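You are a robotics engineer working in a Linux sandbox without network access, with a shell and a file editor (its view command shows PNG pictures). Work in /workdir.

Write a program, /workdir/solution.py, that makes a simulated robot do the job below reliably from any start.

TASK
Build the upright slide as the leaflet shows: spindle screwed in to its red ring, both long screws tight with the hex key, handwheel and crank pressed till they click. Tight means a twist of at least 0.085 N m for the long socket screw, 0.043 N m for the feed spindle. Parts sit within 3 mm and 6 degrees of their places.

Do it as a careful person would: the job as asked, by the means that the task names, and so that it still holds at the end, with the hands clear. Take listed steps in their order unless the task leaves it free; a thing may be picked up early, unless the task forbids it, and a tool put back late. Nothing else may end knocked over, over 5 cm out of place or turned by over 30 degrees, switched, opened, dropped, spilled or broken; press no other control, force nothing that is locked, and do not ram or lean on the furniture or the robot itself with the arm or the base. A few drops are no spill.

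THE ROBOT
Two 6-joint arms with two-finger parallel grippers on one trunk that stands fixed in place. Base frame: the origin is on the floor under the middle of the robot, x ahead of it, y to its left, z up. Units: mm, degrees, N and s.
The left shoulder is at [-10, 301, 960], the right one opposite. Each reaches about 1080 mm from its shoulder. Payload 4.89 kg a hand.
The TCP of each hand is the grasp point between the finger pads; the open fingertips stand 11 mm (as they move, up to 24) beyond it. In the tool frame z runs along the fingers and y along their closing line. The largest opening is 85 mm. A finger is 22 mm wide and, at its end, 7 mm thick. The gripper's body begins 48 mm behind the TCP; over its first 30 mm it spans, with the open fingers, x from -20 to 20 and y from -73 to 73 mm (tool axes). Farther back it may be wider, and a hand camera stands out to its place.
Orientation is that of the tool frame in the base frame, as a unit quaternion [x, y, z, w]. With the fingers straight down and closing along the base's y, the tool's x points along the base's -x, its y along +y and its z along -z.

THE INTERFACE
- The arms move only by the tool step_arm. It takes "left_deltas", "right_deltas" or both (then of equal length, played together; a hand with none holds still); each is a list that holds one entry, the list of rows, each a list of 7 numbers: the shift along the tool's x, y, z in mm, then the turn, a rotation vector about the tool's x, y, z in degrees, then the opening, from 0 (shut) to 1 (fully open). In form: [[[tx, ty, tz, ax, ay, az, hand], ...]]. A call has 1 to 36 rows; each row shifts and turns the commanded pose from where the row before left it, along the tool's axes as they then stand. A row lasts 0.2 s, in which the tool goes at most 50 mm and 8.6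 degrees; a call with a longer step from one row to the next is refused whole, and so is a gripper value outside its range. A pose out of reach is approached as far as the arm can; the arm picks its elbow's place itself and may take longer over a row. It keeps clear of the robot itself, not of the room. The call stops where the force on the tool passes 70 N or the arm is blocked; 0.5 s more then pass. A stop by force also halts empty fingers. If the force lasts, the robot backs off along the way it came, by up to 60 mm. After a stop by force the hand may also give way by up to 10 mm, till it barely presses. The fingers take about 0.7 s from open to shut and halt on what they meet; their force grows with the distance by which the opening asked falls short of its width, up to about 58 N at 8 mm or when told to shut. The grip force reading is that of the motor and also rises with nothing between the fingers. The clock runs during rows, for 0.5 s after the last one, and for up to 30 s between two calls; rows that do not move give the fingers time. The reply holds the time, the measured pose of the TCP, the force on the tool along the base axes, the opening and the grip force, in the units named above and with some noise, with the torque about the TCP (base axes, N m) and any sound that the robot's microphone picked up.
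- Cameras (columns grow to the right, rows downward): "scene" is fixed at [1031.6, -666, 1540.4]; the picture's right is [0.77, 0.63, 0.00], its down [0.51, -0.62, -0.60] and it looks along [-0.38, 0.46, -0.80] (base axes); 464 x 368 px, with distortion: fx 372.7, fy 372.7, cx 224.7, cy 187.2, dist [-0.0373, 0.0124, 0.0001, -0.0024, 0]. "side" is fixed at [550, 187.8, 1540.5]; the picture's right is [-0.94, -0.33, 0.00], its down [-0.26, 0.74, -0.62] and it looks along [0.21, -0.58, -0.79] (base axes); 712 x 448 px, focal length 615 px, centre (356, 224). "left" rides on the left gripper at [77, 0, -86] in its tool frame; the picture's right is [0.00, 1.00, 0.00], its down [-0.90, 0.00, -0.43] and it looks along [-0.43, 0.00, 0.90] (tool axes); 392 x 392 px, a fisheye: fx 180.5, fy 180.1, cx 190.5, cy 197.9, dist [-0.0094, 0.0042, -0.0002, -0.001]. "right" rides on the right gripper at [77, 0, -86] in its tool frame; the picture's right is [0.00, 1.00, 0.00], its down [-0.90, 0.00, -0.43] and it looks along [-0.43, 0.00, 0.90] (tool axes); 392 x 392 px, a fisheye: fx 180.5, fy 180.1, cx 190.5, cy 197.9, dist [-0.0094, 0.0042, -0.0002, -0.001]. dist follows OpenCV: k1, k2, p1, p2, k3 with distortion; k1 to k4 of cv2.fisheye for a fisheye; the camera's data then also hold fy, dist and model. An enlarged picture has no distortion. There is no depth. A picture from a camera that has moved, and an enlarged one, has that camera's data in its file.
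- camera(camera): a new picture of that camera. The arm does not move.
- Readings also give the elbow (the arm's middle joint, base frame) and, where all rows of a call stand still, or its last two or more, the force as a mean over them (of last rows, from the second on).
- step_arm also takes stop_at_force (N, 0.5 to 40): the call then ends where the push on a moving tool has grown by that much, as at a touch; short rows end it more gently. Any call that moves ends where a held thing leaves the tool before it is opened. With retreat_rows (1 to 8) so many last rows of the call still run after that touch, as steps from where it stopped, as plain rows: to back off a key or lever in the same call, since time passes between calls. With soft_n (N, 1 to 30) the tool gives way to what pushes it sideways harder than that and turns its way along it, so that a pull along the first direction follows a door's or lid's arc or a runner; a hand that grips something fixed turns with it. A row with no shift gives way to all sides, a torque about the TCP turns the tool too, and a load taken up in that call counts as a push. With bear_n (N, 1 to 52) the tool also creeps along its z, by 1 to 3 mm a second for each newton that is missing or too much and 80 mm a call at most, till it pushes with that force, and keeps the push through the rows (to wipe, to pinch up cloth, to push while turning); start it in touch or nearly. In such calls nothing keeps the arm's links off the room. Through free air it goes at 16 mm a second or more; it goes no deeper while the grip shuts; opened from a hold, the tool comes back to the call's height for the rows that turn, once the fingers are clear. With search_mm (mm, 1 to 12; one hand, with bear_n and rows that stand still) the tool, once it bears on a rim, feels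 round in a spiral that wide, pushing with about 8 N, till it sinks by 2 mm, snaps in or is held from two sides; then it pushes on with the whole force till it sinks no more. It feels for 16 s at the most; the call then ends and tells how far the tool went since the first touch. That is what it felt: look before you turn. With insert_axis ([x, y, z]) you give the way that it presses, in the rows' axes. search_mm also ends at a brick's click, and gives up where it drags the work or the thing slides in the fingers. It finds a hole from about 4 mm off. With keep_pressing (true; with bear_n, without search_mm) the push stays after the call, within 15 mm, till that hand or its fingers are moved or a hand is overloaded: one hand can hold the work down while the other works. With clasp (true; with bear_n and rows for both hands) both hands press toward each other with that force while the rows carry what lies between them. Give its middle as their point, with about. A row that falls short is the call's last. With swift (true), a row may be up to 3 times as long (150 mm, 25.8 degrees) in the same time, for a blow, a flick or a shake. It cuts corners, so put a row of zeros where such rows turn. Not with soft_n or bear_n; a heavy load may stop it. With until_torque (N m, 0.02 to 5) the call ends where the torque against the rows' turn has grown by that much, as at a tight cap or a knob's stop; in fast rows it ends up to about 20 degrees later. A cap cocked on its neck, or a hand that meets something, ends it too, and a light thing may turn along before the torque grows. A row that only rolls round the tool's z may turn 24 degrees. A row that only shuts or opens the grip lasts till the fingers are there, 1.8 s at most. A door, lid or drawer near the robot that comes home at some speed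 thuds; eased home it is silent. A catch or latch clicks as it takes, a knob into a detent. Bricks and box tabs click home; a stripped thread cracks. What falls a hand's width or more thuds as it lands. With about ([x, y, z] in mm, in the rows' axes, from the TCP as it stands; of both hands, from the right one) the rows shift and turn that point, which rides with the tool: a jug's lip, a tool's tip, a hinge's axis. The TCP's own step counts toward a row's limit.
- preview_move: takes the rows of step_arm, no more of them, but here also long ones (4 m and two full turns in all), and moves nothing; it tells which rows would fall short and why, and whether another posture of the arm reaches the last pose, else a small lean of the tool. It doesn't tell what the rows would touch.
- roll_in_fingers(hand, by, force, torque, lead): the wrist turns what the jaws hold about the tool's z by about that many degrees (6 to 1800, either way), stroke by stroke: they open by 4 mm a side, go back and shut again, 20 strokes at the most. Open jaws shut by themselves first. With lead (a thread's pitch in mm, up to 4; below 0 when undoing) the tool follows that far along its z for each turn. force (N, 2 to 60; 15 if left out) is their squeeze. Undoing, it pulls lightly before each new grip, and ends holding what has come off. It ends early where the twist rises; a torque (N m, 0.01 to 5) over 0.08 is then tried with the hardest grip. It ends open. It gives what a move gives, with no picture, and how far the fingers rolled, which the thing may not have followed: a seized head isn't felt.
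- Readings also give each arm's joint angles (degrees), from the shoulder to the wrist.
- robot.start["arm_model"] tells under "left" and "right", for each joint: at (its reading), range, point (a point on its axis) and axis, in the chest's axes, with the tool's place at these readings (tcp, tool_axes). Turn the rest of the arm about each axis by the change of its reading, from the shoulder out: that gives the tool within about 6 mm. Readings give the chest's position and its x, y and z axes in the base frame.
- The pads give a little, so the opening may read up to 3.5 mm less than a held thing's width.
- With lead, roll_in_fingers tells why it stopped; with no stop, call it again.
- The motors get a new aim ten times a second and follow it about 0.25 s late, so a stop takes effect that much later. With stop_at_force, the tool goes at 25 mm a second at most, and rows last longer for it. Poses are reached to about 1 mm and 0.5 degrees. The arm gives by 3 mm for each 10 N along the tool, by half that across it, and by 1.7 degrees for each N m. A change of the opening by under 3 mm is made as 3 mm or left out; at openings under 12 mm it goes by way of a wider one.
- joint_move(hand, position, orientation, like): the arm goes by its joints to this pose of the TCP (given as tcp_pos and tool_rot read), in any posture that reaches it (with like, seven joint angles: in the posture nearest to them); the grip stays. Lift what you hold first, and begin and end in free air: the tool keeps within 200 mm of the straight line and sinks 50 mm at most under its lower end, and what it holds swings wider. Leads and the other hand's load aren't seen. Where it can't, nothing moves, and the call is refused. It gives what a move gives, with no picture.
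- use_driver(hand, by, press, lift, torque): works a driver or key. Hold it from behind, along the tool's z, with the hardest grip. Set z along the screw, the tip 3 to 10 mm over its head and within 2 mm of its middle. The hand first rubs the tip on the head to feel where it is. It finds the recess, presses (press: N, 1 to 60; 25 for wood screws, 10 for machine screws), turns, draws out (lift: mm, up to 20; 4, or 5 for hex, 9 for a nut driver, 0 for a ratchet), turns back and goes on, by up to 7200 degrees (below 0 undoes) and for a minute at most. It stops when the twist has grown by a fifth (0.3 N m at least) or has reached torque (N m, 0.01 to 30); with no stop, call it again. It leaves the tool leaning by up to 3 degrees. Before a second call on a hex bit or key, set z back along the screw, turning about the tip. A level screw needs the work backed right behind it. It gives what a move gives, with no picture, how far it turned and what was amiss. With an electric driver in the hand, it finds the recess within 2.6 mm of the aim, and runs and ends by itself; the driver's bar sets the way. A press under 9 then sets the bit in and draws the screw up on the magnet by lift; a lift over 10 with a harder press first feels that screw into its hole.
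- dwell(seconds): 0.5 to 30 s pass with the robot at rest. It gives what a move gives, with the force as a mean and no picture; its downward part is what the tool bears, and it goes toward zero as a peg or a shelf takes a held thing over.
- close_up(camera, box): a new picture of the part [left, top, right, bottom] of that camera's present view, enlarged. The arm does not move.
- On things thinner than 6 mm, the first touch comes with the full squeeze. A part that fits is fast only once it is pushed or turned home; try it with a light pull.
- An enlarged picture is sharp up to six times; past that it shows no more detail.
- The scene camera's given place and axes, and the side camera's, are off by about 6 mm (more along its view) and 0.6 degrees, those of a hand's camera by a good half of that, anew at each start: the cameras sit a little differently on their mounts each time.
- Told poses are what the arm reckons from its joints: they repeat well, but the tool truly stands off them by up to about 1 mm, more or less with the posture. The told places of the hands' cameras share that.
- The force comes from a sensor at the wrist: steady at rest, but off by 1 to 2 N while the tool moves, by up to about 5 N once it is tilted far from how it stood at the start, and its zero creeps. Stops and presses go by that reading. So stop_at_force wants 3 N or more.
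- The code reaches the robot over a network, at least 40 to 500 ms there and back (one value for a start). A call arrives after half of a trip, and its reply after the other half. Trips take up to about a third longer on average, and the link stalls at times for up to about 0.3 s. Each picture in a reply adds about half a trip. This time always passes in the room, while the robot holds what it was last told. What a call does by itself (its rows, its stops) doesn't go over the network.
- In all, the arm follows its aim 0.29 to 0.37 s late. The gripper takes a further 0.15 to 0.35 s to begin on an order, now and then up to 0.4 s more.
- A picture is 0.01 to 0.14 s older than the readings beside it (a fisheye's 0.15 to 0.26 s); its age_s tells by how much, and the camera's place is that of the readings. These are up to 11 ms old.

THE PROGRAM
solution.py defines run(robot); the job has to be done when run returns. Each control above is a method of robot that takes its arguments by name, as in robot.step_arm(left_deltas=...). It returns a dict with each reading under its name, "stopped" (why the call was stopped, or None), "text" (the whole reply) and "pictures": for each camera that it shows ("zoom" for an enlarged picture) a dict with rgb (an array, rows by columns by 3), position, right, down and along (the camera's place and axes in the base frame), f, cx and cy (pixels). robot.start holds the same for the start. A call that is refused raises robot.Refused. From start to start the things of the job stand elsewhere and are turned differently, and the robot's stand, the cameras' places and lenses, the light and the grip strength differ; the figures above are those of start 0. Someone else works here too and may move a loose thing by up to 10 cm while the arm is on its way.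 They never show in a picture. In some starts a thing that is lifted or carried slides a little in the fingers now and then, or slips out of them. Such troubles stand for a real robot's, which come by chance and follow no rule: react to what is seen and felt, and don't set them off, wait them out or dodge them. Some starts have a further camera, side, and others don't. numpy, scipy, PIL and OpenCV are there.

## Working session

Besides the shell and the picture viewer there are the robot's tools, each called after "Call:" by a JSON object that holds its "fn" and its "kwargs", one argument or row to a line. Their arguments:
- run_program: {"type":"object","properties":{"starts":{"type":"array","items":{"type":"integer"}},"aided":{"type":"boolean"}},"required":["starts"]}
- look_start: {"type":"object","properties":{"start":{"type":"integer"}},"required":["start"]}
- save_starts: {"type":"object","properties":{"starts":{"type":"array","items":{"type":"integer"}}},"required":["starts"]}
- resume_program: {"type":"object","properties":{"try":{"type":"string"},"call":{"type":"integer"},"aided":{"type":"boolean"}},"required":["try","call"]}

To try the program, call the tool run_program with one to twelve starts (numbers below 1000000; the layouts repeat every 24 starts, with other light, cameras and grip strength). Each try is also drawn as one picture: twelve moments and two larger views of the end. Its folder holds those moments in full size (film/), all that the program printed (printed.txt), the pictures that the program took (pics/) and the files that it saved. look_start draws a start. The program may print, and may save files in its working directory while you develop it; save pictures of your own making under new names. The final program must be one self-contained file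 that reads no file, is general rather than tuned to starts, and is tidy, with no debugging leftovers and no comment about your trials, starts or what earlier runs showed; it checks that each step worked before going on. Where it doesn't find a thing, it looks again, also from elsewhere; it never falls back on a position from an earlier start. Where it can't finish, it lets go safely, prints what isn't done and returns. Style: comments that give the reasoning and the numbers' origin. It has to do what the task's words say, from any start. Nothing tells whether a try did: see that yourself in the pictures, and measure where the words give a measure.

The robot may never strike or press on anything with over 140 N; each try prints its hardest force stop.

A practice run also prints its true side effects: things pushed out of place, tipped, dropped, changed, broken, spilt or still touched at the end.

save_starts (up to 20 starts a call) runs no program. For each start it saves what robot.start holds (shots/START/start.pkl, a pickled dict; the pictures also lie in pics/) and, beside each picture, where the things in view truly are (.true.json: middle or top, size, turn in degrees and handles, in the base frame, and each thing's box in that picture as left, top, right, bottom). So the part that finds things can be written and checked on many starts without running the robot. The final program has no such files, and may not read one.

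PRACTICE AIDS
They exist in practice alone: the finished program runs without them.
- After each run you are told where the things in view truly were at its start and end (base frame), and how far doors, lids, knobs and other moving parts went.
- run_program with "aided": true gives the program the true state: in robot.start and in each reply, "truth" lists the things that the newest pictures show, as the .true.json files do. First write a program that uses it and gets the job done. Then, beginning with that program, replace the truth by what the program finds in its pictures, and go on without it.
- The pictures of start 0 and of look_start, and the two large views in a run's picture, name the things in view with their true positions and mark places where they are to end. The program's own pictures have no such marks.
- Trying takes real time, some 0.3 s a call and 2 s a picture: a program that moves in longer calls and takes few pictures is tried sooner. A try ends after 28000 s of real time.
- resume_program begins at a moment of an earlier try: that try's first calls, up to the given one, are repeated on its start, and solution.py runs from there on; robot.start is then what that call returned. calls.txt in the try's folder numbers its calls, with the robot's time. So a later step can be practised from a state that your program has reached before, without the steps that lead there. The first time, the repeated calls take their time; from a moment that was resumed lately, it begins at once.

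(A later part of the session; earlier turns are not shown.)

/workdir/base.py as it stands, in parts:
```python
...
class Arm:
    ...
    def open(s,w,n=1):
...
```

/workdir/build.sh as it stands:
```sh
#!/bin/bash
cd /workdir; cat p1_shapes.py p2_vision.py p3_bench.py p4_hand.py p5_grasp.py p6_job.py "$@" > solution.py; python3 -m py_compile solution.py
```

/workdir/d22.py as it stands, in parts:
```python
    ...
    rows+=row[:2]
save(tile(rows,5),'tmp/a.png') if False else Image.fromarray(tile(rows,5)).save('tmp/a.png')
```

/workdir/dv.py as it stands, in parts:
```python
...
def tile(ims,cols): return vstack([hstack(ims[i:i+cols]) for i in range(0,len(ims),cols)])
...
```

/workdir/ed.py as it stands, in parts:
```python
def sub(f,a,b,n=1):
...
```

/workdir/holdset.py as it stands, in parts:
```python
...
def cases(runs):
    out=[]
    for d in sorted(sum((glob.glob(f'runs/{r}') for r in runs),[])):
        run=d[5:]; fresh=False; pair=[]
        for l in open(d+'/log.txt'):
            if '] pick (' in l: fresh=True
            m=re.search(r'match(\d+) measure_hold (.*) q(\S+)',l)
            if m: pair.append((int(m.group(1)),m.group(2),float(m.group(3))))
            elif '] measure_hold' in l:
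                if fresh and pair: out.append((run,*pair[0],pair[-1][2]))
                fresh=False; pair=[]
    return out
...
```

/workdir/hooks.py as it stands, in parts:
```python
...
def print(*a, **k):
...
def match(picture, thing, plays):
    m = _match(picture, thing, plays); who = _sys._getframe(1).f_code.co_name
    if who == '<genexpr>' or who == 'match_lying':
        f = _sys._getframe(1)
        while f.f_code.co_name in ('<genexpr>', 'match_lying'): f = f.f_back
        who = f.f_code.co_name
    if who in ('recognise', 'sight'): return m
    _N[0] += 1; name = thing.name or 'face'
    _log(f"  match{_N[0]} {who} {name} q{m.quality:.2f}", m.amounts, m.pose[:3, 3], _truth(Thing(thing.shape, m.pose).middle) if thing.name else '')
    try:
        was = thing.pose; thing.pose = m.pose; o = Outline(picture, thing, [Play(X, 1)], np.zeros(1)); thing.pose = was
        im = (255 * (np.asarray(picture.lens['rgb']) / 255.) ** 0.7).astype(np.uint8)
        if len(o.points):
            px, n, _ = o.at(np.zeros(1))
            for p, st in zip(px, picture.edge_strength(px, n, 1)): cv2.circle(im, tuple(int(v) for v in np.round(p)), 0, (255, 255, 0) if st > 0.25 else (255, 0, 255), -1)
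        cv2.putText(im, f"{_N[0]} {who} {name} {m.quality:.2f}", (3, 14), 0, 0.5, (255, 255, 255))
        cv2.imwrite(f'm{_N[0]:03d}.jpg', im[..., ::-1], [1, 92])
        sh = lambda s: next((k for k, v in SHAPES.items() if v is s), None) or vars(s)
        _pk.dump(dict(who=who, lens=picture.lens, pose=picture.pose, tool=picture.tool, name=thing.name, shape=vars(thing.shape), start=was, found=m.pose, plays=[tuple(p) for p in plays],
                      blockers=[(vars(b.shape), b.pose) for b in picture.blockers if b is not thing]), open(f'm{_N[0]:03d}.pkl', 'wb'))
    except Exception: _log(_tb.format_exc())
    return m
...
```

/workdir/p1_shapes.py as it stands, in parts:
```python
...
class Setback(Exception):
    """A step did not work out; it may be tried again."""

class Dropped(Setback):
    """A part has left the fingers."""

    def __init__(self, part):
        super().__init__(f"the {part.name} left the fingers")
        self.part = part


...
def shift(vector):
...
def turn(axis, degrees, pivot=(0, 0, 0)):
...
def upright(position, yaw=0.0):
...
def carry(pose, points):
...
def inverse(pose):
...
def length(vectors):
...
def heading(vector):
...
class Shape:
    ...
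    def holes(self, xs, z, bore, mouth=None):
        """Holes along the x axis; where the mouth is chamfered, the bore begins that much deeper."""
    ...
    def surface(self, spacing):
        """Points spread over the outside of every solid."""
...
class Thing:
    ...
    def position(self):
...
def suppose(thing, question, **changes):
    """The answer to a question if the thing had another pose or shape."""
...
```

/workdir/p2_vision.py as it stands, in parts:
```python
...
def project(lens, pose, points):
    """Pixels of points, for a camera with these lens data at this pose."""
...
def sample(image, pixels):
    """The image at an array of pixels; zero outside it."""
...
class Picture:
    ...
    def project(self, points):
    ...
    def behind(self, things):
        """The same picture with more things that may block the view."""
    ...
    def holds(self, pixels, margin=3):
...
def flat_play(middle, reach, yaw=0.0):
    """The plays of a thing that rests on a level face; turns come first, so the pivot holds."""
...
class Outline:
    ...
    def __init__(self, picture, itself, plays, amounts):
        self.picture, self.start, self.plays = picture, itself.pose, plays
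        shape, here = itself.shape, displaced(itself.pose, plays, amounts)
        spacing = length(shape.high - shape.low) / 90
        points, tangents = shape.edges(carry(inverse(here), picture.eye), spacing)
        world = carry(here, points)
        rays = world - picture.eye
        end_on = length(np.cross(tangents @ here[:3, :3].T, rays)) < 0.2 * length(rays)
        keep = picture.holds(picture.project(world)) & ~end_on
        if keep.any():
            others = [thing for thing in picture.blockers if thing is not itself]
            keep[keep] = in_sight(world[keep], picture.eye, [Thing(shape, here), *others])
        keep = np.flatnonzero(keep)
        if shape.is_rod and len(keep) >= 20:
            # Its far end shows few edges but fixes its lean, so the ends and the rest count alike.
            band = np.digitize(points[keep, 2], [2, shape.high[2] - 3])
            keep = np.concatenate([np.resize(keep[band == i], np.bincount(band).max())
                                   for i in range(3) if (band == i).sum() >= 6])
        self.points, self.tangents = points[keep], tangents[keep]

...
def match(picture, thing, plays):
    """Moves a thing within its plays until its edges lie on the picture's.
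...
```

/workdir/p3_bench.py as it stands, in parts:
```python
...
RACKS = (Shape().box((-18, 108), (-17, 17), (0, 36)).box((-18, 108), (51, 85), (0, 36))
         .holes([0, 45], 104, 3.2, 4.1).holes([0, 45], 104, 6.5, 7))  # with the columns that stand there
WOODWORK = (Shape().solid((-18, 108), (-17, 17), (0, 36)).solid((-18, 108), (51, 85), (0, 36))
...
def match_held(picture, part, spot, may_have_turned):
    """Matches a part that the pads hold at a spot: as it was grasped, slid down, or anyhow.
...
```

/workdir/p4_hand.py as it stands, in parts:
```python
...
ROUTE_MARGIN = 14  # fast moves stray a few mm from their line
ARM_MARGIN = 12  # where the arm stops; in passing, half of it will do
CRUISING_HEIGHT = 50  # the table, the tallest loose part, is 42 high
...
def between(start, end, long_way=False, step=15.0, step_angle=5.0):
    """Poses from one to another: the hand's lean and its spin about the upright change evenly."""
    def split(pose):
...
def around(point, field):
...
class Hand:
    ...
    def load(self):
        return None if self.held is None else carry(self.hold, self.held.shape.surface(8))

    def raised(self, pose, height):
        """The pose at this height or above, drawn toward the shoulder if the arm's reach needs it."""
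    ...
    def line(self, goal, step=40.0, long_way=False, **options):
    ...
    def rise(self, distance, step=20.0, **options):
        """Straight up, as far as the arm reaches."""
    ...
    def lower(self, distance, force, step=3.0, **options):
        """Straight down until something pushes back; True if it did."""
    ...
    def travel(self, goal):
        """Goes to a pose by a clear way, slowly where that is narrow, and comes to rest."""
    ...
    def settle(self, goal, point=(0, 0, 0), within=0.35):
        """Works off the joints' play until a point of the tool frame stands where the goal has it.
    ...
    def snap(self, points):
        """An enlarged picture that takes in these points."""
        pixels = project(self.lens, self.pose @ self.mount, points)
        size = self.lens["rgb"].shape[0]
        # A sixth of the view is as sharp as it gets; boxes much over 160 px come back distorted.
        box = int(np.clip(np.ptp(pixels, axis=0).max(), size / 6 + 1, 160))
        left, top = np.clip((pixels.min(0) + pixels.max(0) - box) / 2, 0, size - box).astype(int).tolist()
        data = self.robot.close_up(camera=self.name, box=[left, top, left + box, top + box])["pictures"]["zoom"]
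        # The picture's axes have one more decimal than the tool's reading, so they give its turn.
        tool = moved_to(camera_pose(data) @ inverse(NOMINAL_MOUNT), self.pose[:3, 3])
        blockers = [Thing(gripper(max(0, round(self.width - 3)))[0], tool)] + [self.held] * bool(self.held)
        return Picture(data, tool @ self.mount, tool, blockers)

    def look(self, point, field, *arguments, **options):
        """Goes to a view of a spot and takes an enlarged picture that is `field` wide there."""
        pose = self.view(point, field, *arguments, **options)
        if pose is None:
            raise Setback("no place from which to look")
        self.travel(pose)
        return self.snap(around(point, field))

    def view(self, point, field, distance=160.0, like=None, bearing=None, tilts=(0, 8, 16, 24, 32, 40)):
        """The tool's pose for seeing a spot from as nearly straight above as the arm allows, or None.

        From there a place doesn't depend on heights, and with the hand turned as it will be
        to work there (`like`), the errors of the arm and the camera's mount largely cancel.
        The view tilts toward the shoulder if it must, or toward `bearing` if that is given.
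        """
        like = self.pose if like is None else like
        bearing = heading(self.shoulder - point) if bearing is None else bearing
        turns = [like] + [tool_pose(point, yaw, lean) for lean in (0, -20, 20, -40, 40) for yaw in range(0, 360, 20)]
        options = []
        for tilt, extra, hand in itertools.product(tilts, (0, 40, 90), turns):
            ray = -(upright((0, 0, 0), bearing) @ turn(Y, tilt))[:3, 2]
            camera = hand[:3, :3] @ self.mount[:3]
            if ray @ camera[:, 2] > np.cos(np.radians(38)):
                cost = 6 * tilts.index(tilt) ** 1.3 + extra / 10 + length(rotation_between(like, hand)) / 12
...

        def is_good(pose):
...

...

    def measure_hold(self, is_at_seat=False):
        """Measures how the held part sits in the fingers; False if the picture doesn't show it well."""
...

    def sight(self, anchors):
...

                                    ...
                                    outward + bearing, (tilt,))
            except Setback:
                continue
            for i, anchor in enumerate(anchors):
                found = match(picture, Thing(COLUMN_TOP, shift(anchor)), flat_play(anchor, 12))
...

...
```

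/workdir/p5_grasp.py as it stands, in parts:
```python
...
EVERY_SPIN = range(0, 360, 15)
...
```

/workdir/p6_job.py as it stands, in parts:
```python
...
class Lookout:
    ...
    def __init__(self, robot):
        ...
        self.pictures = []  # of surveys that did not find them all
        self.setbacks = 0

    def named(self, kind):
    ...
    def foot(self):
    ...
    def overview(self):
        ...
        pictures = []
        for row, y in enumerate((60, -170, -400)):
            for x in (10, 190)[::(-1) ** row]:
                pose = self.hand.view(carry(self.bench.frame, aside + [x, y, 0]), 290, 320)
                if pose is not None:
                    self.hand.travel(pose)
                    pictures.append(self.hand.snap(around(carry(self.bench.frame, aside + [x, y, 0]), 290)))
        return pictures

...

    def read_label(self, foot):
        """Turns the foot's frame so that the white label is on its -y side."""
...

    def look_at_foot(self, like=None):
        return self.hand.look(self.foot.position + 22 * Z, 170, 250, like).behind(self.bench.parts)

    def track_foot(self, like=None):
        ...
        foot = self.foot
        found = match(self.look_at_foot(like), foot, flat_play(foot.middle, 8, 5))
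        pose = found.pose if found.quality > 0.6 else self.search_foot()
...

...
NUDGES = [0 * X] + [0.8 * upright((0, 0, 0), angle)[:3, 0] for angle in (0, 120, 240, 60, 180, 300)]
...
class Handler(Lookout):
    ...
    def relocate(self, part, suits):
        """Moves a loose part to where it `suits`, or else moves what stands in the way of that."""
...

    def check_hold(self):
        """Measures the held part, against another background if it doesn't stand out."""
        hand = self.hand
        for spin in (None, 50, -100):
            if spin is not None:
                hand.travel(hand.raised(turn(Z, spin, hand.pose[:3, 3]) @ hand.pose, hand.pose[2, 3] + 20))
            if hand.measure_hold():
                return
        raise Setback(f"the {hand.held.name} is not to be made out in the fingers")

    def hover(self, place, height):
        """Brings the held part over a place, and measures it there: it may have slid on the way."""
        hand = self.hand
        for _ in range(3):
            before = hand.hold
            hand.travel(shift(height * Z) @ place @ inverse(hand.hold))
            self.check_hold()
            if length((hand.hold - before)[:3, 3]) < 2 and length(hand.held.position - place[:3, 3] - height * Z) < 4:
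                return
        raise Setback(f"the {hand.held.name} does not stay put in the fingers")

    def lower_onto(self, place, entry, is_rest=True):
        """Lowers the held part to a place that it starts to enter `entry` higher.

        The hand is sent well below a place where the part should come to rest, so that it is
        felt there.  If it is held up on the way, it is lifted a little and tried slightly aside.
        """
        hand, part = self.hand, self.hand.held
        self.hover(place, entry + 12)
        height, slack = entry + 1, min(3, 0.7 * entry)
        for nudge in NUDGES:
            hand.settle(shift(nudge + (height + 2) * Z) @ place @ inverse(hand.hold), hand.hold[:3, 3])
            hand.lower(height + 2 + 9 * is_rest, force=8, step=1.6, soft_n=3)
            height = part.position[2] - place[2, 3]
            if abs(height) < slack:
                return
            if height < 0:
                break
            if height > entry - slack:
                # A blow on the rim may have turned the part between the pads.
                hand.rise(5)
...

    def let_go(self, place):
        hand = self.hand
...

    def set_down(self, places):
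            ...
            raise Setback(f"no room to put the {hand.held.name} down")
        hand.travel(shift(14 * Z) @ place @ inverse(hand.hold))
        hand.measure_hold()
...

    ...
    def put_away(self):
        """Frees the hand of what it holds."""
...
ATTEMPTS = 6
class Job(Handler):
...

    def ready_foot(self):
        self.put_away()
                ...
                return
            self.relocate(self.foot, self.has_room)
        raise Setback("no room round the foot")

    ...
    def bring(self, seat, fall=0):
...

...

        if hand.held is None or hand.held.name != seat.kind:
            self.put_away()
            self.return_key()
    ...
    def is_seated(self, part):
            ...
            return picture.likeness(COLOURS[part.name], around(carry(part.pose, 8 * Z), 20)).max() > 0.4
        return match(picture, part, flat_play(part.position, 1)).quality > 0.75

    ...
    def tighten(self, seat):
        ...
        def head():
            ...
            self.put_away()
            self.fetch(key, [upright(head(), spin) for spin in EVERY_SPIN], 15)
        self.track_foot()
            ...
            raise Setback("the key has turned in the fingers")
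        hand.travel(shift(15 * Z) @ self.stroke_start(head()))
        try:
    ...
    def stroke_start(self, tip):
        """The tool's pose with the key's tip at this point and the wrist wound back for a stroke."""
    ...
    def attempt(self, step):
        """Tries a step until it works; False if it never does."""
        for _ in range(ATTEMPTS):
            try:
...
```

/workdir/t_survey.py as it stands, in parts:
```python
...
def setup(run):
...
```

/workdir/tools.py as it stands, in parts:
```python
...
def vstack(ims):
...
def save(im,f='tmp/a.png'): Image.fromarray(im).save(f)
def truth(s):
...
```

```bash
cd /workdir; cat > e7.py <<'EOF'
from ed import *
# rods: plain weighting, measured beside the seat
between('p2_vision.py','        keep = np.flatnonzero(keep)\n','        self.points, self.tangents','')
sub('p3_bench.py',""".holes([0, 45], 104, 3.2, 4.1).holes([0, 45], 104, 6.5, 7))  # with the columns that stand there""",
 """.holes([0, 45], 104, 3.2, 4.1).holes([0, 45], 104, 6.5).holes([0, 45], 103.5, 7))  # and both columns""")
sub('p4_hand.py','''        return None if self.held is None else carry(self.hold, self.held.shape.surface(8))
''','''        """Points on the held part, in the tool frame, as it is and as it would be after a slide."""
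        if self.held is None:
            return None
        points = carry(self.hold, self.held.shape.surface(8))
        return np.vstack([points, points - SLIDE * self.pose[2, :3]])
''')
sub('p4_hand.py','ARM_MARGIN = 12 ','SLIDE = 8  # with that margin, enough for a part that slides as far as the pads let it\nARM_MARGIN = 12 ')
sub('p4_hand.py','itertools.product(tilts, (0, 40, 90), turns)','itertools.product(tilts, (0, 30, 60, 100), turns)')
sub('p6_job.py','''        for row, y in enumerate((60, -170, -400)):
            for x in (10, 190)[::(-1) ** row]:
                pose = self.hand.view(carry(self.bench.frame, aside + [x, y, 0]), 290, 320)
                if pose is not None:
                    self.hand.travel(pose)
                    pictures.append(self.hand.snap(around(carry(self.bench.frame, aside + [x, y, 0]), 290)))
''','''        # The fingers hide a corner of each picture, so the views overlap by half.
        for row, y in enumerate((90, -60, -210, -360)):
            for x in (-20, 95, 210)[::(-1) ** row]:
                with contextlib.suppress(Unreachable):
                    pictures.append(self.hand.look(carry(self.bench.frame, aside + [x, y, 0]), 290, 320))
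''')
sub('p1_shapes.py','''class Dropped(''','''class Unreachable(Setback):
    """The arm has no place from which to look at something."""


class Dropped(''')
sub('p4_hand.py','raise Setback("no place from which to look")','raise Unreachable("no place from which to look")')
sub('p4_hand.py','''            except Setback:
                continue
            for i, anchor''','''            except Unreachable:
                continue
            for i, anchor''')
sub('p6_job.py','''            except Setback:
                continue
            others''','''            except Unreachable:
                continue
            others''')
sub('p6_job.py','''170, 250, like).behind(self.bench.parts)''','''170, 250, like)''')
sub('p6_job.py','match(self.look_at_foot(like), foot,','match(self.look_at_foot(like).behind(self.bench.parts), foot,')
sub('p6_job.py','return match(picture, part, flat_play(part.position, 1)).quality > 0.75','return match(picture.behind(self.built), part, flat_play(part.position, 1)).quality > 0.75')
between('p6_job.py','    def check_hold(self):','    def let_go(','''    def check_hold(self):
        """Measures the held part; against another background if it doesn't stand out, or after a setback."""
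        hand = self.hand
        for spin in (0, 50, -100)[self.tries % 2:]:
            if spin:
                hand.travel(hand.raised(turn(Z, spin, hand.pose[:3, 3]) @ hand.pose, hand.pose[2, 3] + 20))
            if hand.measure_hold():
                return
        raise Setback(f"the {hand.held.name} is not to be made out in the fingers")

    def hover(self, place, entry):
        """Brings the held part over a place, and measures it there: it may have slid on the way."""
        hand = self.hand
        for _ in range(3):
            before = hand.hold
            poses = [shift((entry + gap) * Z) @ place @ inverse(before) for gap in (18, 12)]
            hand.travel(next(filter(hand.posture, poses), poses[-1]))
            if not hand.measure_hold(is_at_seat=True):
                self.check_hold()
            elif length((hand.hold - before)[:3, 3]) < 2:
                return
        raise Setback(f"the {hand.held.name} does not stay put in the fingers")

    def lower_onto(self, place, entry, is_rest=True):
        """Lowers the held part to a place that it starts to enter `entry` higher.

        The hand is sent well below a place where the part should come to rest, so that it is
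        felt there.  If it is held up on the way, it is lifted a little and tried slightly aside.
        """
        hand, part = self.hand, self.hand.held
        if part.shape.is_rod:
            self.check_hold()  # while its tip is still clear of the seat
        self.hover(place, entry)
        height, slack = entry + 1, min(3, 0.7 * entry)
        for nudge in NUDGES:
            hand.settle(shift(nudge + (height + 2) * Z) @ place @ inverse(hand.hold), hand.hold[:3, 3])
            hand.lower(height + 2 + 9 * is_rest, force=8, step=1.6, soft_n=3)
            if part.position[2] - place[2, 3] >= slack:
                hand.measure_hold(is_at_seat=True)  # it may have slid, or been turned by a touch on the rim
            height = part.position[2] - place[2, 3]
            if abs(height) < slack:
                return
            if height < 0:
                break
        if part.name in ("spindle", "screw") and height < 10:
            # A thread catches at the first touch, and would bring the whole slide along.
            hand.line(turn(Z, 100, part.position) @ hand.pose)
        hand.rise(entry + 18 - height, step=5)
        raise Setback(f"the {part.name} does not go home")

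''')
sub('p6_job.py','hand.travel(shift(14 * Z) @ place @ inverse(hand.hold))','hand.travel(shift(18 * Z) @ place @ inverse(hand.hold))')
sub('p6_job.py','hand.travel(shift(15 * Z) @ self.stroke_start(head()))','hand.travel(shift(18 * Z) @ self.stroke_start(head()))\n        hand.measure_hold(is_at_seat=True)')
sub('p6_job.py','for spin in EVERY_SPIN], 15)','for spin in EVERY_SPIN], 18)')
sub('p6_job.py','''        self.setbacks = 0
''','''        self.setbacks = 0  # in all
        self.tries = 0  # that have failed at the present step
''')
sub('p6_job.py','for _ in range(ATTEMPTS):','for self.tries in range(ATTEMPTS):')
sub('p6_job.py','''        if hand.held is None or hand.held.name != seat.kind:
            self.put_away()''','''        # Where trying again has not helped, a new grasp may.
        if hand.held is None or hand.held.name != seat.kind or self.tries in (2, 4):
            self.put_away()''')
sub('p6_job.py','''            self.relocate(self.foot, self.has_room)
''','''            self.relocate(self.foot, self.has_spare_room)
''')
sub('p6_job.py','''    def ready_foot(self):''','''    def has_spare_room(self):
        """Whether the foot has room even if it is set down a little off its place."""
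        return all(suppose(self.foot, self.has_room, pose=shift(3 * way) @ self.foot.pose) for way in (X, -X, Y, -Y))

    def ready_foot(self):''')
EOF
python3 e7.py; sed -i "s/def measure_hold/def measure_hold/" hooks.py; python3 - <<'EOF'
from ed import *
sub('hooks.py',"if who == '<genexpr>' or who == 'match_lying':","if who == 'match_held': return m\n    if who == '<genexpr>' or who == 'match_lying':")
sub('hooks.py',"    _N[0] += 1; name = thing.name or 'face'\n","    _record(picture, thing, plays, m, who); return m\n_match_held = match_held\ndef match_held(picture, part, spot, free):\n    m = _match_held(picture, part, spot, free); _record(picture, part, [], m, 'hold' if free else 'seat'); return m\ndef _record(picture, thing, plays, m, who):\n    _N[0] += 1; name = thing.name or 'face'\n")
EOF
./build.sh hooks.py; time ./mockall.sh
```

```text
0 | OK | 434 calls 95 pics 1089s cpu 24
1 | move table 15 | OK | 448 calls 97 pics 1140s cpu 24
2 | move crank 15 | OK | 449 calls 97 pics 1156s cpu 21
3 | move head plate 25 | stand key [-3. 68.  4.] | move crank 15 | OK | 514 calls 109 pics 1262s cpu 28
4 | move buffer ring 25 | OK | 453 calls 97 pics 1162s cpu 21
5 | move crank 0 | OK | 448 calls 97 pics 1108s cpu 20
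6 | move collar 25 | OK | 446 calls 97 pics 1138s cpu 21
7 | move foot 0 | OK | 447 calls 97 pics 1129s cpu 20
8 | move buffer ring 35 | move table 35 | OK | 460 calls 99 pics 1178s cpu 19
9 | move table 0 | move foot 0 | move crank 25 | OK | 487 calls 102 pics 1168s cpu 43
10 | move crank 0 | OK | 440 calls 97 pics 1079s cpu 23
11 | move foot 0 | move collar 25 | move buffer ring 25 | move head plate 0 | OK | 506 calls 103 pics 1238s cpu 24
12 | move foot 0 | move buffer ring 25 | stand key [ 169. -366.    0.] | move thrust ring 25 | move head plate 15 | move crank 0 | OK | 564 calls 115 pics 1364s cpu 45
13 | OK | 428 calls 95 pics 1072s cpu 20
14 | OK | 427 calls 95 pics 1069s cpu 18
15 | move foot 0 | move head plate 15 | move crank 55 | stand key [ -37. -280.    0.] | move thrust ring 15 | OK | 554 calls 113 pics 1339s cpu 43
16 | move crank 0 | OK | 449 calls 97 pics 1108s cpu 21
17 | move foot 0 | move crank 15 | OK | 472 calls 100 pics 1146s cpu 23
18 | move crank 35 | move table 45 | move head plate 35 | OK | 489 calls 102 pics 1246s cpu 24
19 | move head plate 35 | move crank 25 | OK | 456 calls 99 pics 1133s cpu 21
20 | OK | 424 calls 95 pics 1057s cpu 21
21 | move foot 15 | stand key [91. 68.  4.] | move collar 0 | move crank 0 | OK | 528 calls 111 pics 1259s cpu 86
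22 | move crank 0 | OK | 448 calls 97 pics 1101s cpu 20
23 | move head plate 25 | move crank 0 | OK | 459 calls 99 pics 1120s cpu 19
real	6m12.184s
user	10m42.304s
sys	0m1.578s
```

Call:
{"fn": "run_program", "kwargs": {
  "starts": [73,75,81,82,84,87],
  "aided": true
}}

```text
start 73: the program ran to its end; ended at 1260 s after 564 calls; force stops 0; side effects: none; picture: runs/030_start73/film.png
truly, at the start (base frame, mm): slide foot middle [874.0, -286.0, 751.0], turned 123.0 degrees; guide column middle [735.0, -90.0, 794.0], turned -90.0 degrees; red buffer ring middle [807.0, -153.0, 744.0], turned -26.0 degrees; guide column middle [780.0, -90.0, 794.0], turned -90.0 degrees; red buffer ring middle [670.0, -341.0, 744.0], turned -8.0 degrees; slide table middle [680.0, -104.0, 761.0], turned 87.0 degrees; thrust ring middle [673.0, -8.0, 743.0], turned 109.0 degrees; head plate middle [745.0, -310.0, 748.0], turned -180.0 degrees; graduated collar middle [926.0, -404.0, 746.0], turned 179.0 degrees; long socket screw middle [734.0, -22.0, 806.0], turned -90.0 degrees; long socket screw middle [770.0, -22.0, 806.0], turned -90.0 degrees; feed spindle middle [825.0, -90.0, 786.0], turned -90.0 degrees; slide handwheel middle [766.0, -417.0, 748.0], turned 80.0 degrees; crank handle middle [724.0, -195.0, 746.0], turned 115.0 degrees; stepped shaft middle [730.0, 90.0, 774.0], turned -90.0 degrees; short shaft middle [765.0, 90.0, 767.0], turned -90.0 degrees
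truly, at the end (base frame, mm): slide foot middle [874.0, -286.0, 751.0], turned 123.0 degrees; guide column middle [861.0, -265.0, 802.0], turned 141.0 degrees; red buffer ring middle [861.0, -265.0, 766.0], turned 13.0 degrees; guide column middle [887.0, -306.0, 802.0], turned -106.0 degrees; red buffer ring middle [887.0, -306.0, 766.0], turned -9.0 degrees; slide table middle [871.0, -287.0, 791.0], turned -58.0 degrees; thrust ring middle [874.0, -285.0, 848.0], turned 111.0 degrees; head plate middle [874.0, -285.0, 856.0], turned 123.0 degrees; graduated collar middle [874.0, -285.0, 870.0], turned 1.0 degrees; long socket screw middle [861.0, -266.0, 808.0], turned 27.0 degrees; long socket screw middle [887.0, -306.0, 808.0], turned 32.0 degrees; feed spindle middle [874.0, -285.0, 844.0], turned -28.0 degrees; slide handwheel middle [874.0, -285.0, 885.0], turned -58.0 degrees; crank handle middle [884.0, -301.0, 903.0], turned 49.0 degrees; leaflet middle [1107.0, -251.0, 873.0], turned -95.0 degrees; blue hex key middle [827.0, -24.0, 797.0], turned -90.0 degrees
truly, parts that move: door turns from 0 (shut) to 100 (open) degrees: 0 at the start, 0 to 0 on the way, 0 at the end
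The upright slide is built.

start 75: the program ran to its end; ended at 1460 s after 684 calls; force stops 0; side effects: none; picture: runs/030_start75/film.png
truly, at the start (base frame, mm): slide foot middle [830.0, -309.0, 751.0], turned 88.0 degrees; guide column middle [685.0, -140.0, 794.0], turned -90.0 degrees; red buffer ring middle [748.0, -464.0, 744.0], turned -135.0 degrees; guide column middle [730.0, -140.0, 794.0], turned -90.0 degrees; red buffer ring middle [912.0, -231.0, 744.0], turned -168.0 degrees; slide table middle [711.0, -263.0, 761.0], turned -43.0 degrees; thrust ring middle [927.0, -345.0, 743.0], turned 96.0 degrees; head plate middle [758.0, -521.0, 748.0], turned -169.0 degrees; graduated collar middle [628.0, -136.0, 746.0], turned 157.0 degrees; long socket screw middle [684.0, -72.0, 806.0], turned -90.0 degrees; long socket screw middle [720.0, -72.0, 806.0], turned -90.0 degrees; feed spindle middle [775.0, -140.0, 786.0], turned -90.0 degrees; slide handwheel middle [900.0, -436.0, 748.0], turned 97.0 degrees; crank handle middle [825.0, -153.0, 746.0], turned 149.0 degrees; stepped shaft middle [680.0, 40.0, 774.0], turned -90.0 degrees; short shaft middle [715.0, 40.0, 767.0], turned -90.0 degrees
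truly, at the end (base frame, mm): slide foot middle [829.0, -308.0, 751.0], turned 88.0 degrees; guide column middle [830.0, -284.0, 802.0], turned -139.0 degrees; red buffer ring middle [829.0, -284.0, 766.0], turned -53.0 degrees; guide column middle [828.0, -332.0, 802.0], turned -77.0 degrees; red buffer ring middle [828.0, -332.0, 766.0], turned 152.0 degrees; slide table middle [825.0, -308.0, 791.0], turned -92.0 degrees; thrust ring middle [829.0, -308.0, 848.0], turned -113.0 degrees; head plate middle [829.0, -308.0, 856.0], turned 89.0 degrees; graduated collar middle [829.0, -308.0, 870.0], turned 90.0 degrees; long socket screw middle [830.0, -284.0, 808.0], turned 57.0 degrees; long socket screw middle [829.0, -332.0, 808.0], turned -99.0 degrees; feed spindle middle [829.0, -308.0, 844.0], turned 178.0 degrees; slide handwheel middle [829.0, -308.0, 885.0], turned -95.0 degrees; crank handle middle [827.0, -327.0, 903.0], turned 90.0 degrees; blue hex key middle [777.0, -74.0, 797.0], turned -90.0 degrees; leaflet middle [1087.0, -347.0, 873.0], turned -80.0 degrees
truly, parts that move: door turns from 0 (shut) to 100 (open) degrees: 0 at the start, 0 to 0 on the way, 0 at the end
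  setback: the table is not where it was
The upright slide is built.

start 81: the program ran to its end; ended at 1443 s after 683 calls; force stops 0; side effects: none; picture: runs/030_start81/film.png
truly, at the start (base frame, mm): slide foot middle [954.0, -349.0, 751.0], turned -85.0 degrees; guide column middle [785.0, -190.0, 794.0], turned -90.0 degrees; red buffer ring middle [879.0, -259.0, 744.0], turned -79.0 degrees; guide column middle [830.0, -190.0, 794.0], turned -90.0 degrees; red buffer ring middle [811.0, -65.0, 744.0], turned -154.0 degrees; slide table middle [852.0, -360.0, 761.0], turned -103.0 degrees; thrust ring middle [743.0, -295.0, 743.0], turned 64.0 degrees; head plate middle [799.0, -509.0, 748.0], turned -97.0 degrees; graduated collar middle [760.0, -390.0, 746.0], turned -108.0 degrees; long socket screw middle [784.0, -122.0, 806.0], turned -90.0 degrees; long socket screw middle [820.0, -122.0, 806.0], turned -90.0 degrees; feed spindle middle [875.0, -190.0, 786.0], turned -90.0 degrees; slide handwheel middle [937.0, -474.0, 748.0], turned -39.0 degrees; crank handle middle [928.0, -214.0, 746.0], turned -178.0 degrees; stepped shaft middle [780.0, -10.0, 774.0], turned -90.0 degrees; gear spacer middle [770.0, 90.0, 744.0], turned -90.0 degrees
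truly, at the end (base frame, mm): slide foot middle [897.0, -354.0, 751.0], turned -85.0 degrees; guide column middle [895.0, -330.0, 802.0], turned -139.0 degrees; red buffer ring middle [896.0, -330.0, 766.0], turned -56.0 degrees; guide column middle [899.0, -378.0, 802.0], turned -112.0 degrees; red buffer ring middle [899.0, -378.0, 766.0], turned -16.0 degrees; slide table middle [894.0, -354.0, 791.0], turned -86.0 degrees; thrust ring middle [898.0, -354.0, 848.0], turned -8.0 degrees; head plate middle [897.0, -354.0, 856.0], turned -85.0 degrees; graduated collar middle [897.0, -354.0, 870.0], turned -163.0 degrees; long socket screw middle [895.0, -330.0, 808.0], turned 1.0 degrees; long socket screw middle [899.0, -378.0, 808.0], turned 34.0 degrees; slide handwheel middle [898.0, -354.0, 885.0], turned -85.0 degrees; crank handle middle [899.0, -373.0, 903.0], turned 35.0 degrees; blue hex key middle [875.0, -122.0, 797.0], turned -90.0 degrees; leaflet middle [1186.0, -325.0, 873.0], turned -86.0 degrees
The upright slide is built.

start 82: the program ran to its end; ended at 1218 s after 568 calls; force stops 0; side effects: none; picture: runs/030_start82/film.png
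truly, at the start (base frame, mm): slide foot middle [719.0, 414.0, 751.0], turned -58.0 degrees; guide column middle [513.0, 456.0, 794.0], turned -45.0 degrees; red buffer ring middle [627.0, 461.0, 744.0], turned 75.0 degrees; guide column middle [544.0, 488.0, 794.0], turned -45.0 degrees; red buffer ring middle [816.0, 312.0, 744.0], turned -121.0 degrees; slide table middle [552.0, 375.0, 761.0], turned 6.0 degrees; thrust ring middle [704.0, 578.0, 743.0], turned -21.0 degrees; head plate middle [669.0, 277.0, 748.0], turned -65.0 degrees; graduated collar middle [782.0, 501.0, 746.0], turned 15.0 degrees; long socket screw middle [464.0, 503.0, 806.0], turned -45.0 degrees; long socket screw middle [489.0, 529.0, 806.0], turned -45.0 degrees; feed spindle middle [576.0, 520.0, 786.0], turned -45.0 degrees; slide handwheel middle [869.0, 251.0, 748.0], turned 136.0 degrees; crank handle middle [574.0, 649.0, 747.0], turned -30.0 degrees; blue hex key middle [529.0, 569.0, 797.0], turned -45.0 degrees; stepped shaft middle [382.0, 580.0, 774.0], turned -45.0 degrees
truly, at the end (base frame, mm): slide foot middle [719.0, 415.0, 751.0], turned -58.0 degrees; guide column middle [706.0, 436.0, 802.0], turned 65.0 degrees; red buffer ring middle [731.0, 394.0, 766.0], turned 54.0 degrees; guide column middle [731.0, 395.0, 802.0], turned -67.0 degrees; red buffer ring middle [706.0, 435.0, 766.0], turned -152.0 degrees; slide table middle [715.0, 413.0, 791.0], turned -58.0 degrees; thrust ring middle [719.0, 415.0, 848.0], turned -67.0 degrees; head plate middle [719.0, 415.0, 856.0], turned -59.0 degrees; graduated collar middle [719.0, 415.0, 870.0], turned -29.0 degrees; long socket screw middle [706.0, 435.0, 808.0], turned 134.0 degrees; long socket screw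 middle [732.0, 395.0, 808.0], turned 61.0 degrees; feed spindle middle [719.0, 415.0, 844.0], turned 31.0 degrees; slide handwheel middle [719.0, 415.0, 885.0], turned -57.0 degrees; crank handle middle [729.0, 399.0, 903.0], turned 30.0 degrees; door middle [429.0, -358.0, 999.0], turned to 0.0 degrees (shut 0.0, open 100.0); blue hex key middle [529.0, 569.0, 797.0], turned -45.0 degrees
truly, parts that move: door turns from 0 (shut) to 100 (open) degrees: 0 at the start, 0 to 0 on the way, 0 at the end
The upright slide is built.

start 84: the program ran to its end; ended at 1754 s after 761 calls; force stops 0; side effects: none; picture: runs/030_start84/film.png
truly, at the start (base frame, mm): slide foot middle [885.0, -204.0, 751.0], turned -16.0 degrees; guide column middle [785.0, -90.0, 794.0], turned -90.0 degrees; red buffer ring middle [751.0, -159.0, 744.0], turned -91.0 degrees; guide column middle [830.0, -90.0, 794.0], turned -90.0 degrees; red buffer ring middle [969.0, 8.0, 744.0], turned -30.0 degrees; slide table middle [767.0, -228.0, 761.0], turned -115.0 degrees; thrust ring middle [919.0, 44.0, 743.0], turned 65.0 degrees; head plate middle [930.0, -460.0, 748.0], turned 9.0 degrees; graduated collar middle [868.0, -305.0, 746.0], turned 37.0 degrees; long socket screw middle [784.0, -22.0, 806.0], turned -90.0 degrees; long socket screw middle [820.0, -22.0, 806.0], turned -90.0 degrees; feed spindle middle [875.0, -90.0, 786.0], turned -90.0 degrees; slide handwheel middle [943.0, -339.0, 748.0], turned 8.0 degrees; crank handle middle [761.0, 33.0, 746.0], turned 0.0 degrees; stepped shaft middle [780.0, 90.0, 774.0], turned -90.0 degrees; short shaft middle [815.0, 90.0, 767.0], turned -90.0 degrees
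truly, at the end (base frame, mm): slide foot middle [805.0, -354.0, 751.0], turned -11.0 degrees; guide column middle [782.0, -350.0, 802.0], turned 43.0 degrees; red buffer ring middle [829.0, -358.0, 766.0], turned 100.0 degrees; guide column middle [829.0, -359.0, 802.0], turned -68.0 degrees; red buffer ring middle [782.0, -349.0, 766.0], turned -25.0 degrees; slide table middle [805.0, -358.0, 791.0], turned -11.0 degrees; thrust ring middle [806.0, -354.0, 848.0], turned 71.0 degrees; head plate middle [806.0, -354.0, 856.0], turned -11.0 degrees; graduated collar middle [868.0, -305.0, 746.0], turned 37.0 degrees; long socket screw middle [782.0, -350.0, 808.0], turned 46.0 degrees; long socket screw middle [829.0, -359.0, 808.0], turned 58.0 degrees; feed spindle middle [806.0, -354.0, 844.0], turned -26.0 degrees; slide handwheel middle [943.0, -339.0, 748.0], turned 8.0 degrees; crank handle middle [761.0, 33.0, 746.0], turned 0.0 degrees; blue hex key middle [876.0, -24.0, 797.0], turned 30.0 degrees; black shaft middle [850.0, 90.0, 777.0], turned -90.0 degrees
  setback: the fingers did not close on the buffer ring
  setback: the buffer ring is not where it was
  setback: the screw left the fingers
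  setback: the screw does not come tight
  setback: the seat is not to be seen
  setback: the seat is not to be seen
  setback: the seat is not to be seen
  setback: the seat is not to be seen
  setback: the seat is not to be seen
Not done: tightening a screw; putting the key back; fitting the collar; fitting the handwheel; pressing the handwheel home; fitting the crank; pressing the crank home; clearing the hands

start 87: the program ran to its end; ended at 1406 s after 594 calls; force stops 1, the hardest at 147 N; side effects: none; picture: runs/030_start87/film.png
truly, at the start (base frame, mm): slide foot middle [934.0, -276.0, 751.0], turned -73.0 degrees; guide column middle [785.0, -140.0, 794.0], turned -90.0 degrees; red buffer ring middle [735.0, -368.0, 744.0], turned 96.0 degrees; guide column middle [830.0, -140.0, 794.0], turned -90.0 degrees; red buffer ring middle [754.0, -280.0, 744.0], turned -72.0 degrees; slide table middle [763.0, -198.0, 761.0], turned 24.0 degrees; thrust ring middle [914.0, -14.0, 743.0], turned -57.0 degrees; head plate middle [960.0, -523.0, 748.0], turned 5.0 degrees; graduated collar middle [830.0, -294.0, 746.0], turned -38.0 degrees; long socket screw middle [784.0, -72.0, 806.0], turned -90.0 degrees; long socket screw middle [820.0, -72.0, 806.0], turned -90.0 degrees; feed spindle middle [875.0, -140.0, 786.0], turned -90.0 degrees; slide handwheel middle [819.0, -378.0, 748.0], turned 137.0 degrees; crank handle middle [1020.0, -118.0, 746.0], turned -12.0 degrees; stepped shaft middle [780.0, 40.0, 774.0], turned -90.0 degrees; flanged bush middle [770.0, 200.0, 747.0], turned -90.0 degrees
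truly, at the end (base frame, mm): slide foot middle [926.0, -425.0, 751.0], turned -150.0 degrees; guide column middle [891.0, -366.0, 760.0], turned 60.0 degrees; red buffer ring middle [835.0, -377.0, 761.0], turned 55.0 degrees; guide column middle [866.0, -408.0, 772.0], turned -124.0 degrees; red buffer ring middle [1032.0, -390.0, 744.0], turned 114.0 degrees; slide table middle [873.0, -381.0, 768.0], turned -138.0 degrees; thrust ring middle [912.0, -422.0, 778.0], turned 56.0 degrees; head plate middle [920.0, -429.0, 782.0], turned 45.0 degrees; graduated collar middle [830.0, -294.0, 746.0], turned -38.0 degrees; long socket screw middle [930.0, -405.0, 776.0], turned -70.0 degrees; long socket screw middle [759.0, -111.0, 744.0], turned -102.0 degrees; feed spindle middle [910.0, -419.0, 778.0], turned 25.0 degrees; slide handwheel middle [807.0, -365.0, 748.0], turned 136.0 degrees; crank handle middle [1020.0, -118.0, 746.0], turned -12.0 degrees; blue hex key middle [876.0, -71.0, 797.0], turned -90.0 degrees; stepped shaft middle [780.0, 40.0, 774.0], turned -90.0 degrees
  setback: the foot was not where it had been
  setback: the seat is not to be seen
  setback: the screw does not go home
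  setback: the seat is not to be seen
  setback: the screw does not go home
  setback: the seat is not to be seen
  setback: the screw does not go home
  setback: the screw does not go home
  setback: the screw does not go home
  setback: the screw does not go home
  setback: the screw does not go home
  setback: the screw does not go home
Not done: putting a screw in; tightening a screw; tightening a screw; putting the key back; fitting the collar; fitting the handwheel; pressing the handwheel home; fitting the crank; pressing the crank home; clearing the hands
```

```bash
cd /workdir; grep -H -E "read_label" runs/030_*/log.txt | cut -c1-120; cat > d24.py <<'EOF'
from dv import *
import re
ims=[]
for run in sorted(glob.glob('runs/030_*')):
    L=open(run+'/log.txt').read().split('\n'); i=next(i for i,l in enumerate(L) if 'read_label' in l); n=int(re.search(r'\|\s*(\d+)\]',L[i]).group(1))
    calls=[l for l in open(run+'/calls.txt') if 'close_up' in l]; k=sum(int(l.split()[0])<=n for l in calls)
    f=sorted(glob.glob(run+'/pics/*_zoom.png'))[k-1]; d=json.load(open(f[:-3]+'json'))
    im=np.array(Image.open(f).convert('RGB')); cv2.putText(im,f"{run[-2:]} view from {heading(-np.array(d['along'])):.0f}",(3,14),0,0.5,(255,255,0)); ims.append(im)
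Image.fromarray(tile(ims,3)).save('tmp/a.png')
EOF
python3 d24.py
```

```text
runs/030_start73/log.txt:[ 111.2| 54] read_label -56.737854732712144 cpu 0.1
runs/030_start75/log.txt:[ 105.0| 55] read_label -92.02940524758485 cpu 0.1
runs/030_start81/log.txt:[ 191.0| 94] read_label -85.11061044900964 cpu 0.1
runs/030_start82/log.txt:[  98.9| 56] read_label -57.73829318083031 cpu 0.2
runs/030_start84/log.txt:[ 158.3| 73] read_label -15.922710966701953 cpu 0.3
runs/030_start87/log.txt:[ 157.9| 72] read_label -103.50453466694815 cpu 0.1
```

View /workdir/tmp/a.png

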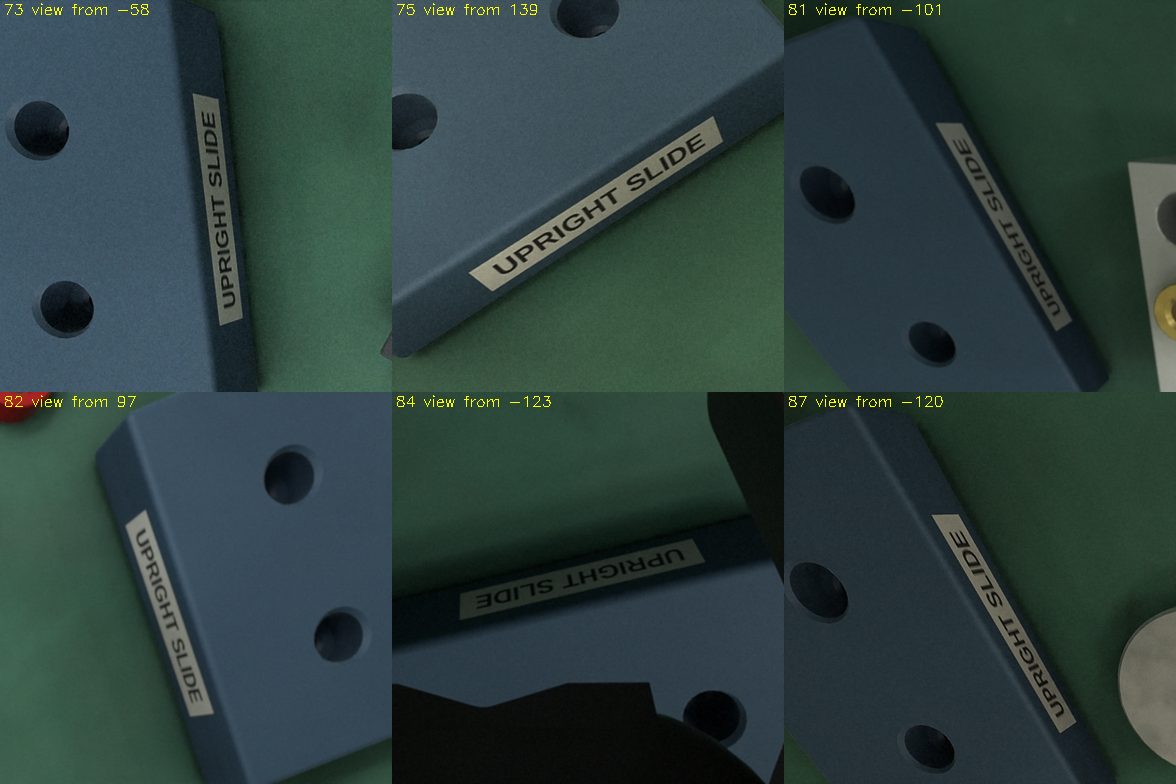

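```bash
cd /workdir; cat > d25.py <<'EOF'
from t_survey import *
ims=[]
for run in ('030_start73','030_start75','030_start81','030_start82'):
    bench,pics=setup(run); n=int(run[-2:])%24; t=next(t for t in truth(n) if t['name']=='slide foot')
    F=upright([*t['centre'][:2],740],t['yaw'])
    for side in (-1,1):
        c=carry(F,[0,side*38,11]); nrm=F[:3,1]*side
        ok=[p for p in pics[:12] if p.holds(p.project(c),15) and sample(p.unblocked,p.project(c[None]))[0]>0.5]
        p=max(ok,key=lambda p:(p.eye-c)@nrm/length(p.eye-c))
        g=np.array([[carry(F,[-side*x,side*38,z]) for x in np.arange(-64,64,0.25)] for z in np.arange(30,-8,-0.25)])
        im=np.clip(sample(np.float32(p.lens['rgb']),p.project(g))*1.8,0,255).astype(np.uint8); cv2.putText(im,f"{run[-2:]} side {side}",(3,14),0,0.5,(255,255,0)); ims.append(im)
Image.fromarray(tile(ims,2)).save('tmp/a.png'); print(t)
EOF
python3 d25.py; ls tmp | head -80 | tr '\n' ' '
```

```text
{'name': 'slide foot', 'centre': [719.0, 414.0, 751.0], 'size': [116.0, 76.0, 22.0], 'yaw': -58.0, 'tilt': 0, 'foot_top_z': [740.0, 762.0], 'box': [417, 229, 497, 314]}
a.png a.txt a0.png a10.png b.png b.txt door.png door.py door2.py e1.py e2.py e3.py key.png key.py lay.png lay1.png leaf.png m1.txt m2.txt mock.txt obs.pkl p1_shapes.py p2_vision.py p3_bench.py p4_hand.py p5_grasp.py p6_job.py parts.png plan.txt plan_test.py scenes_a.png scenes_b.png sheet.png sv.py v.png v.py 
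```

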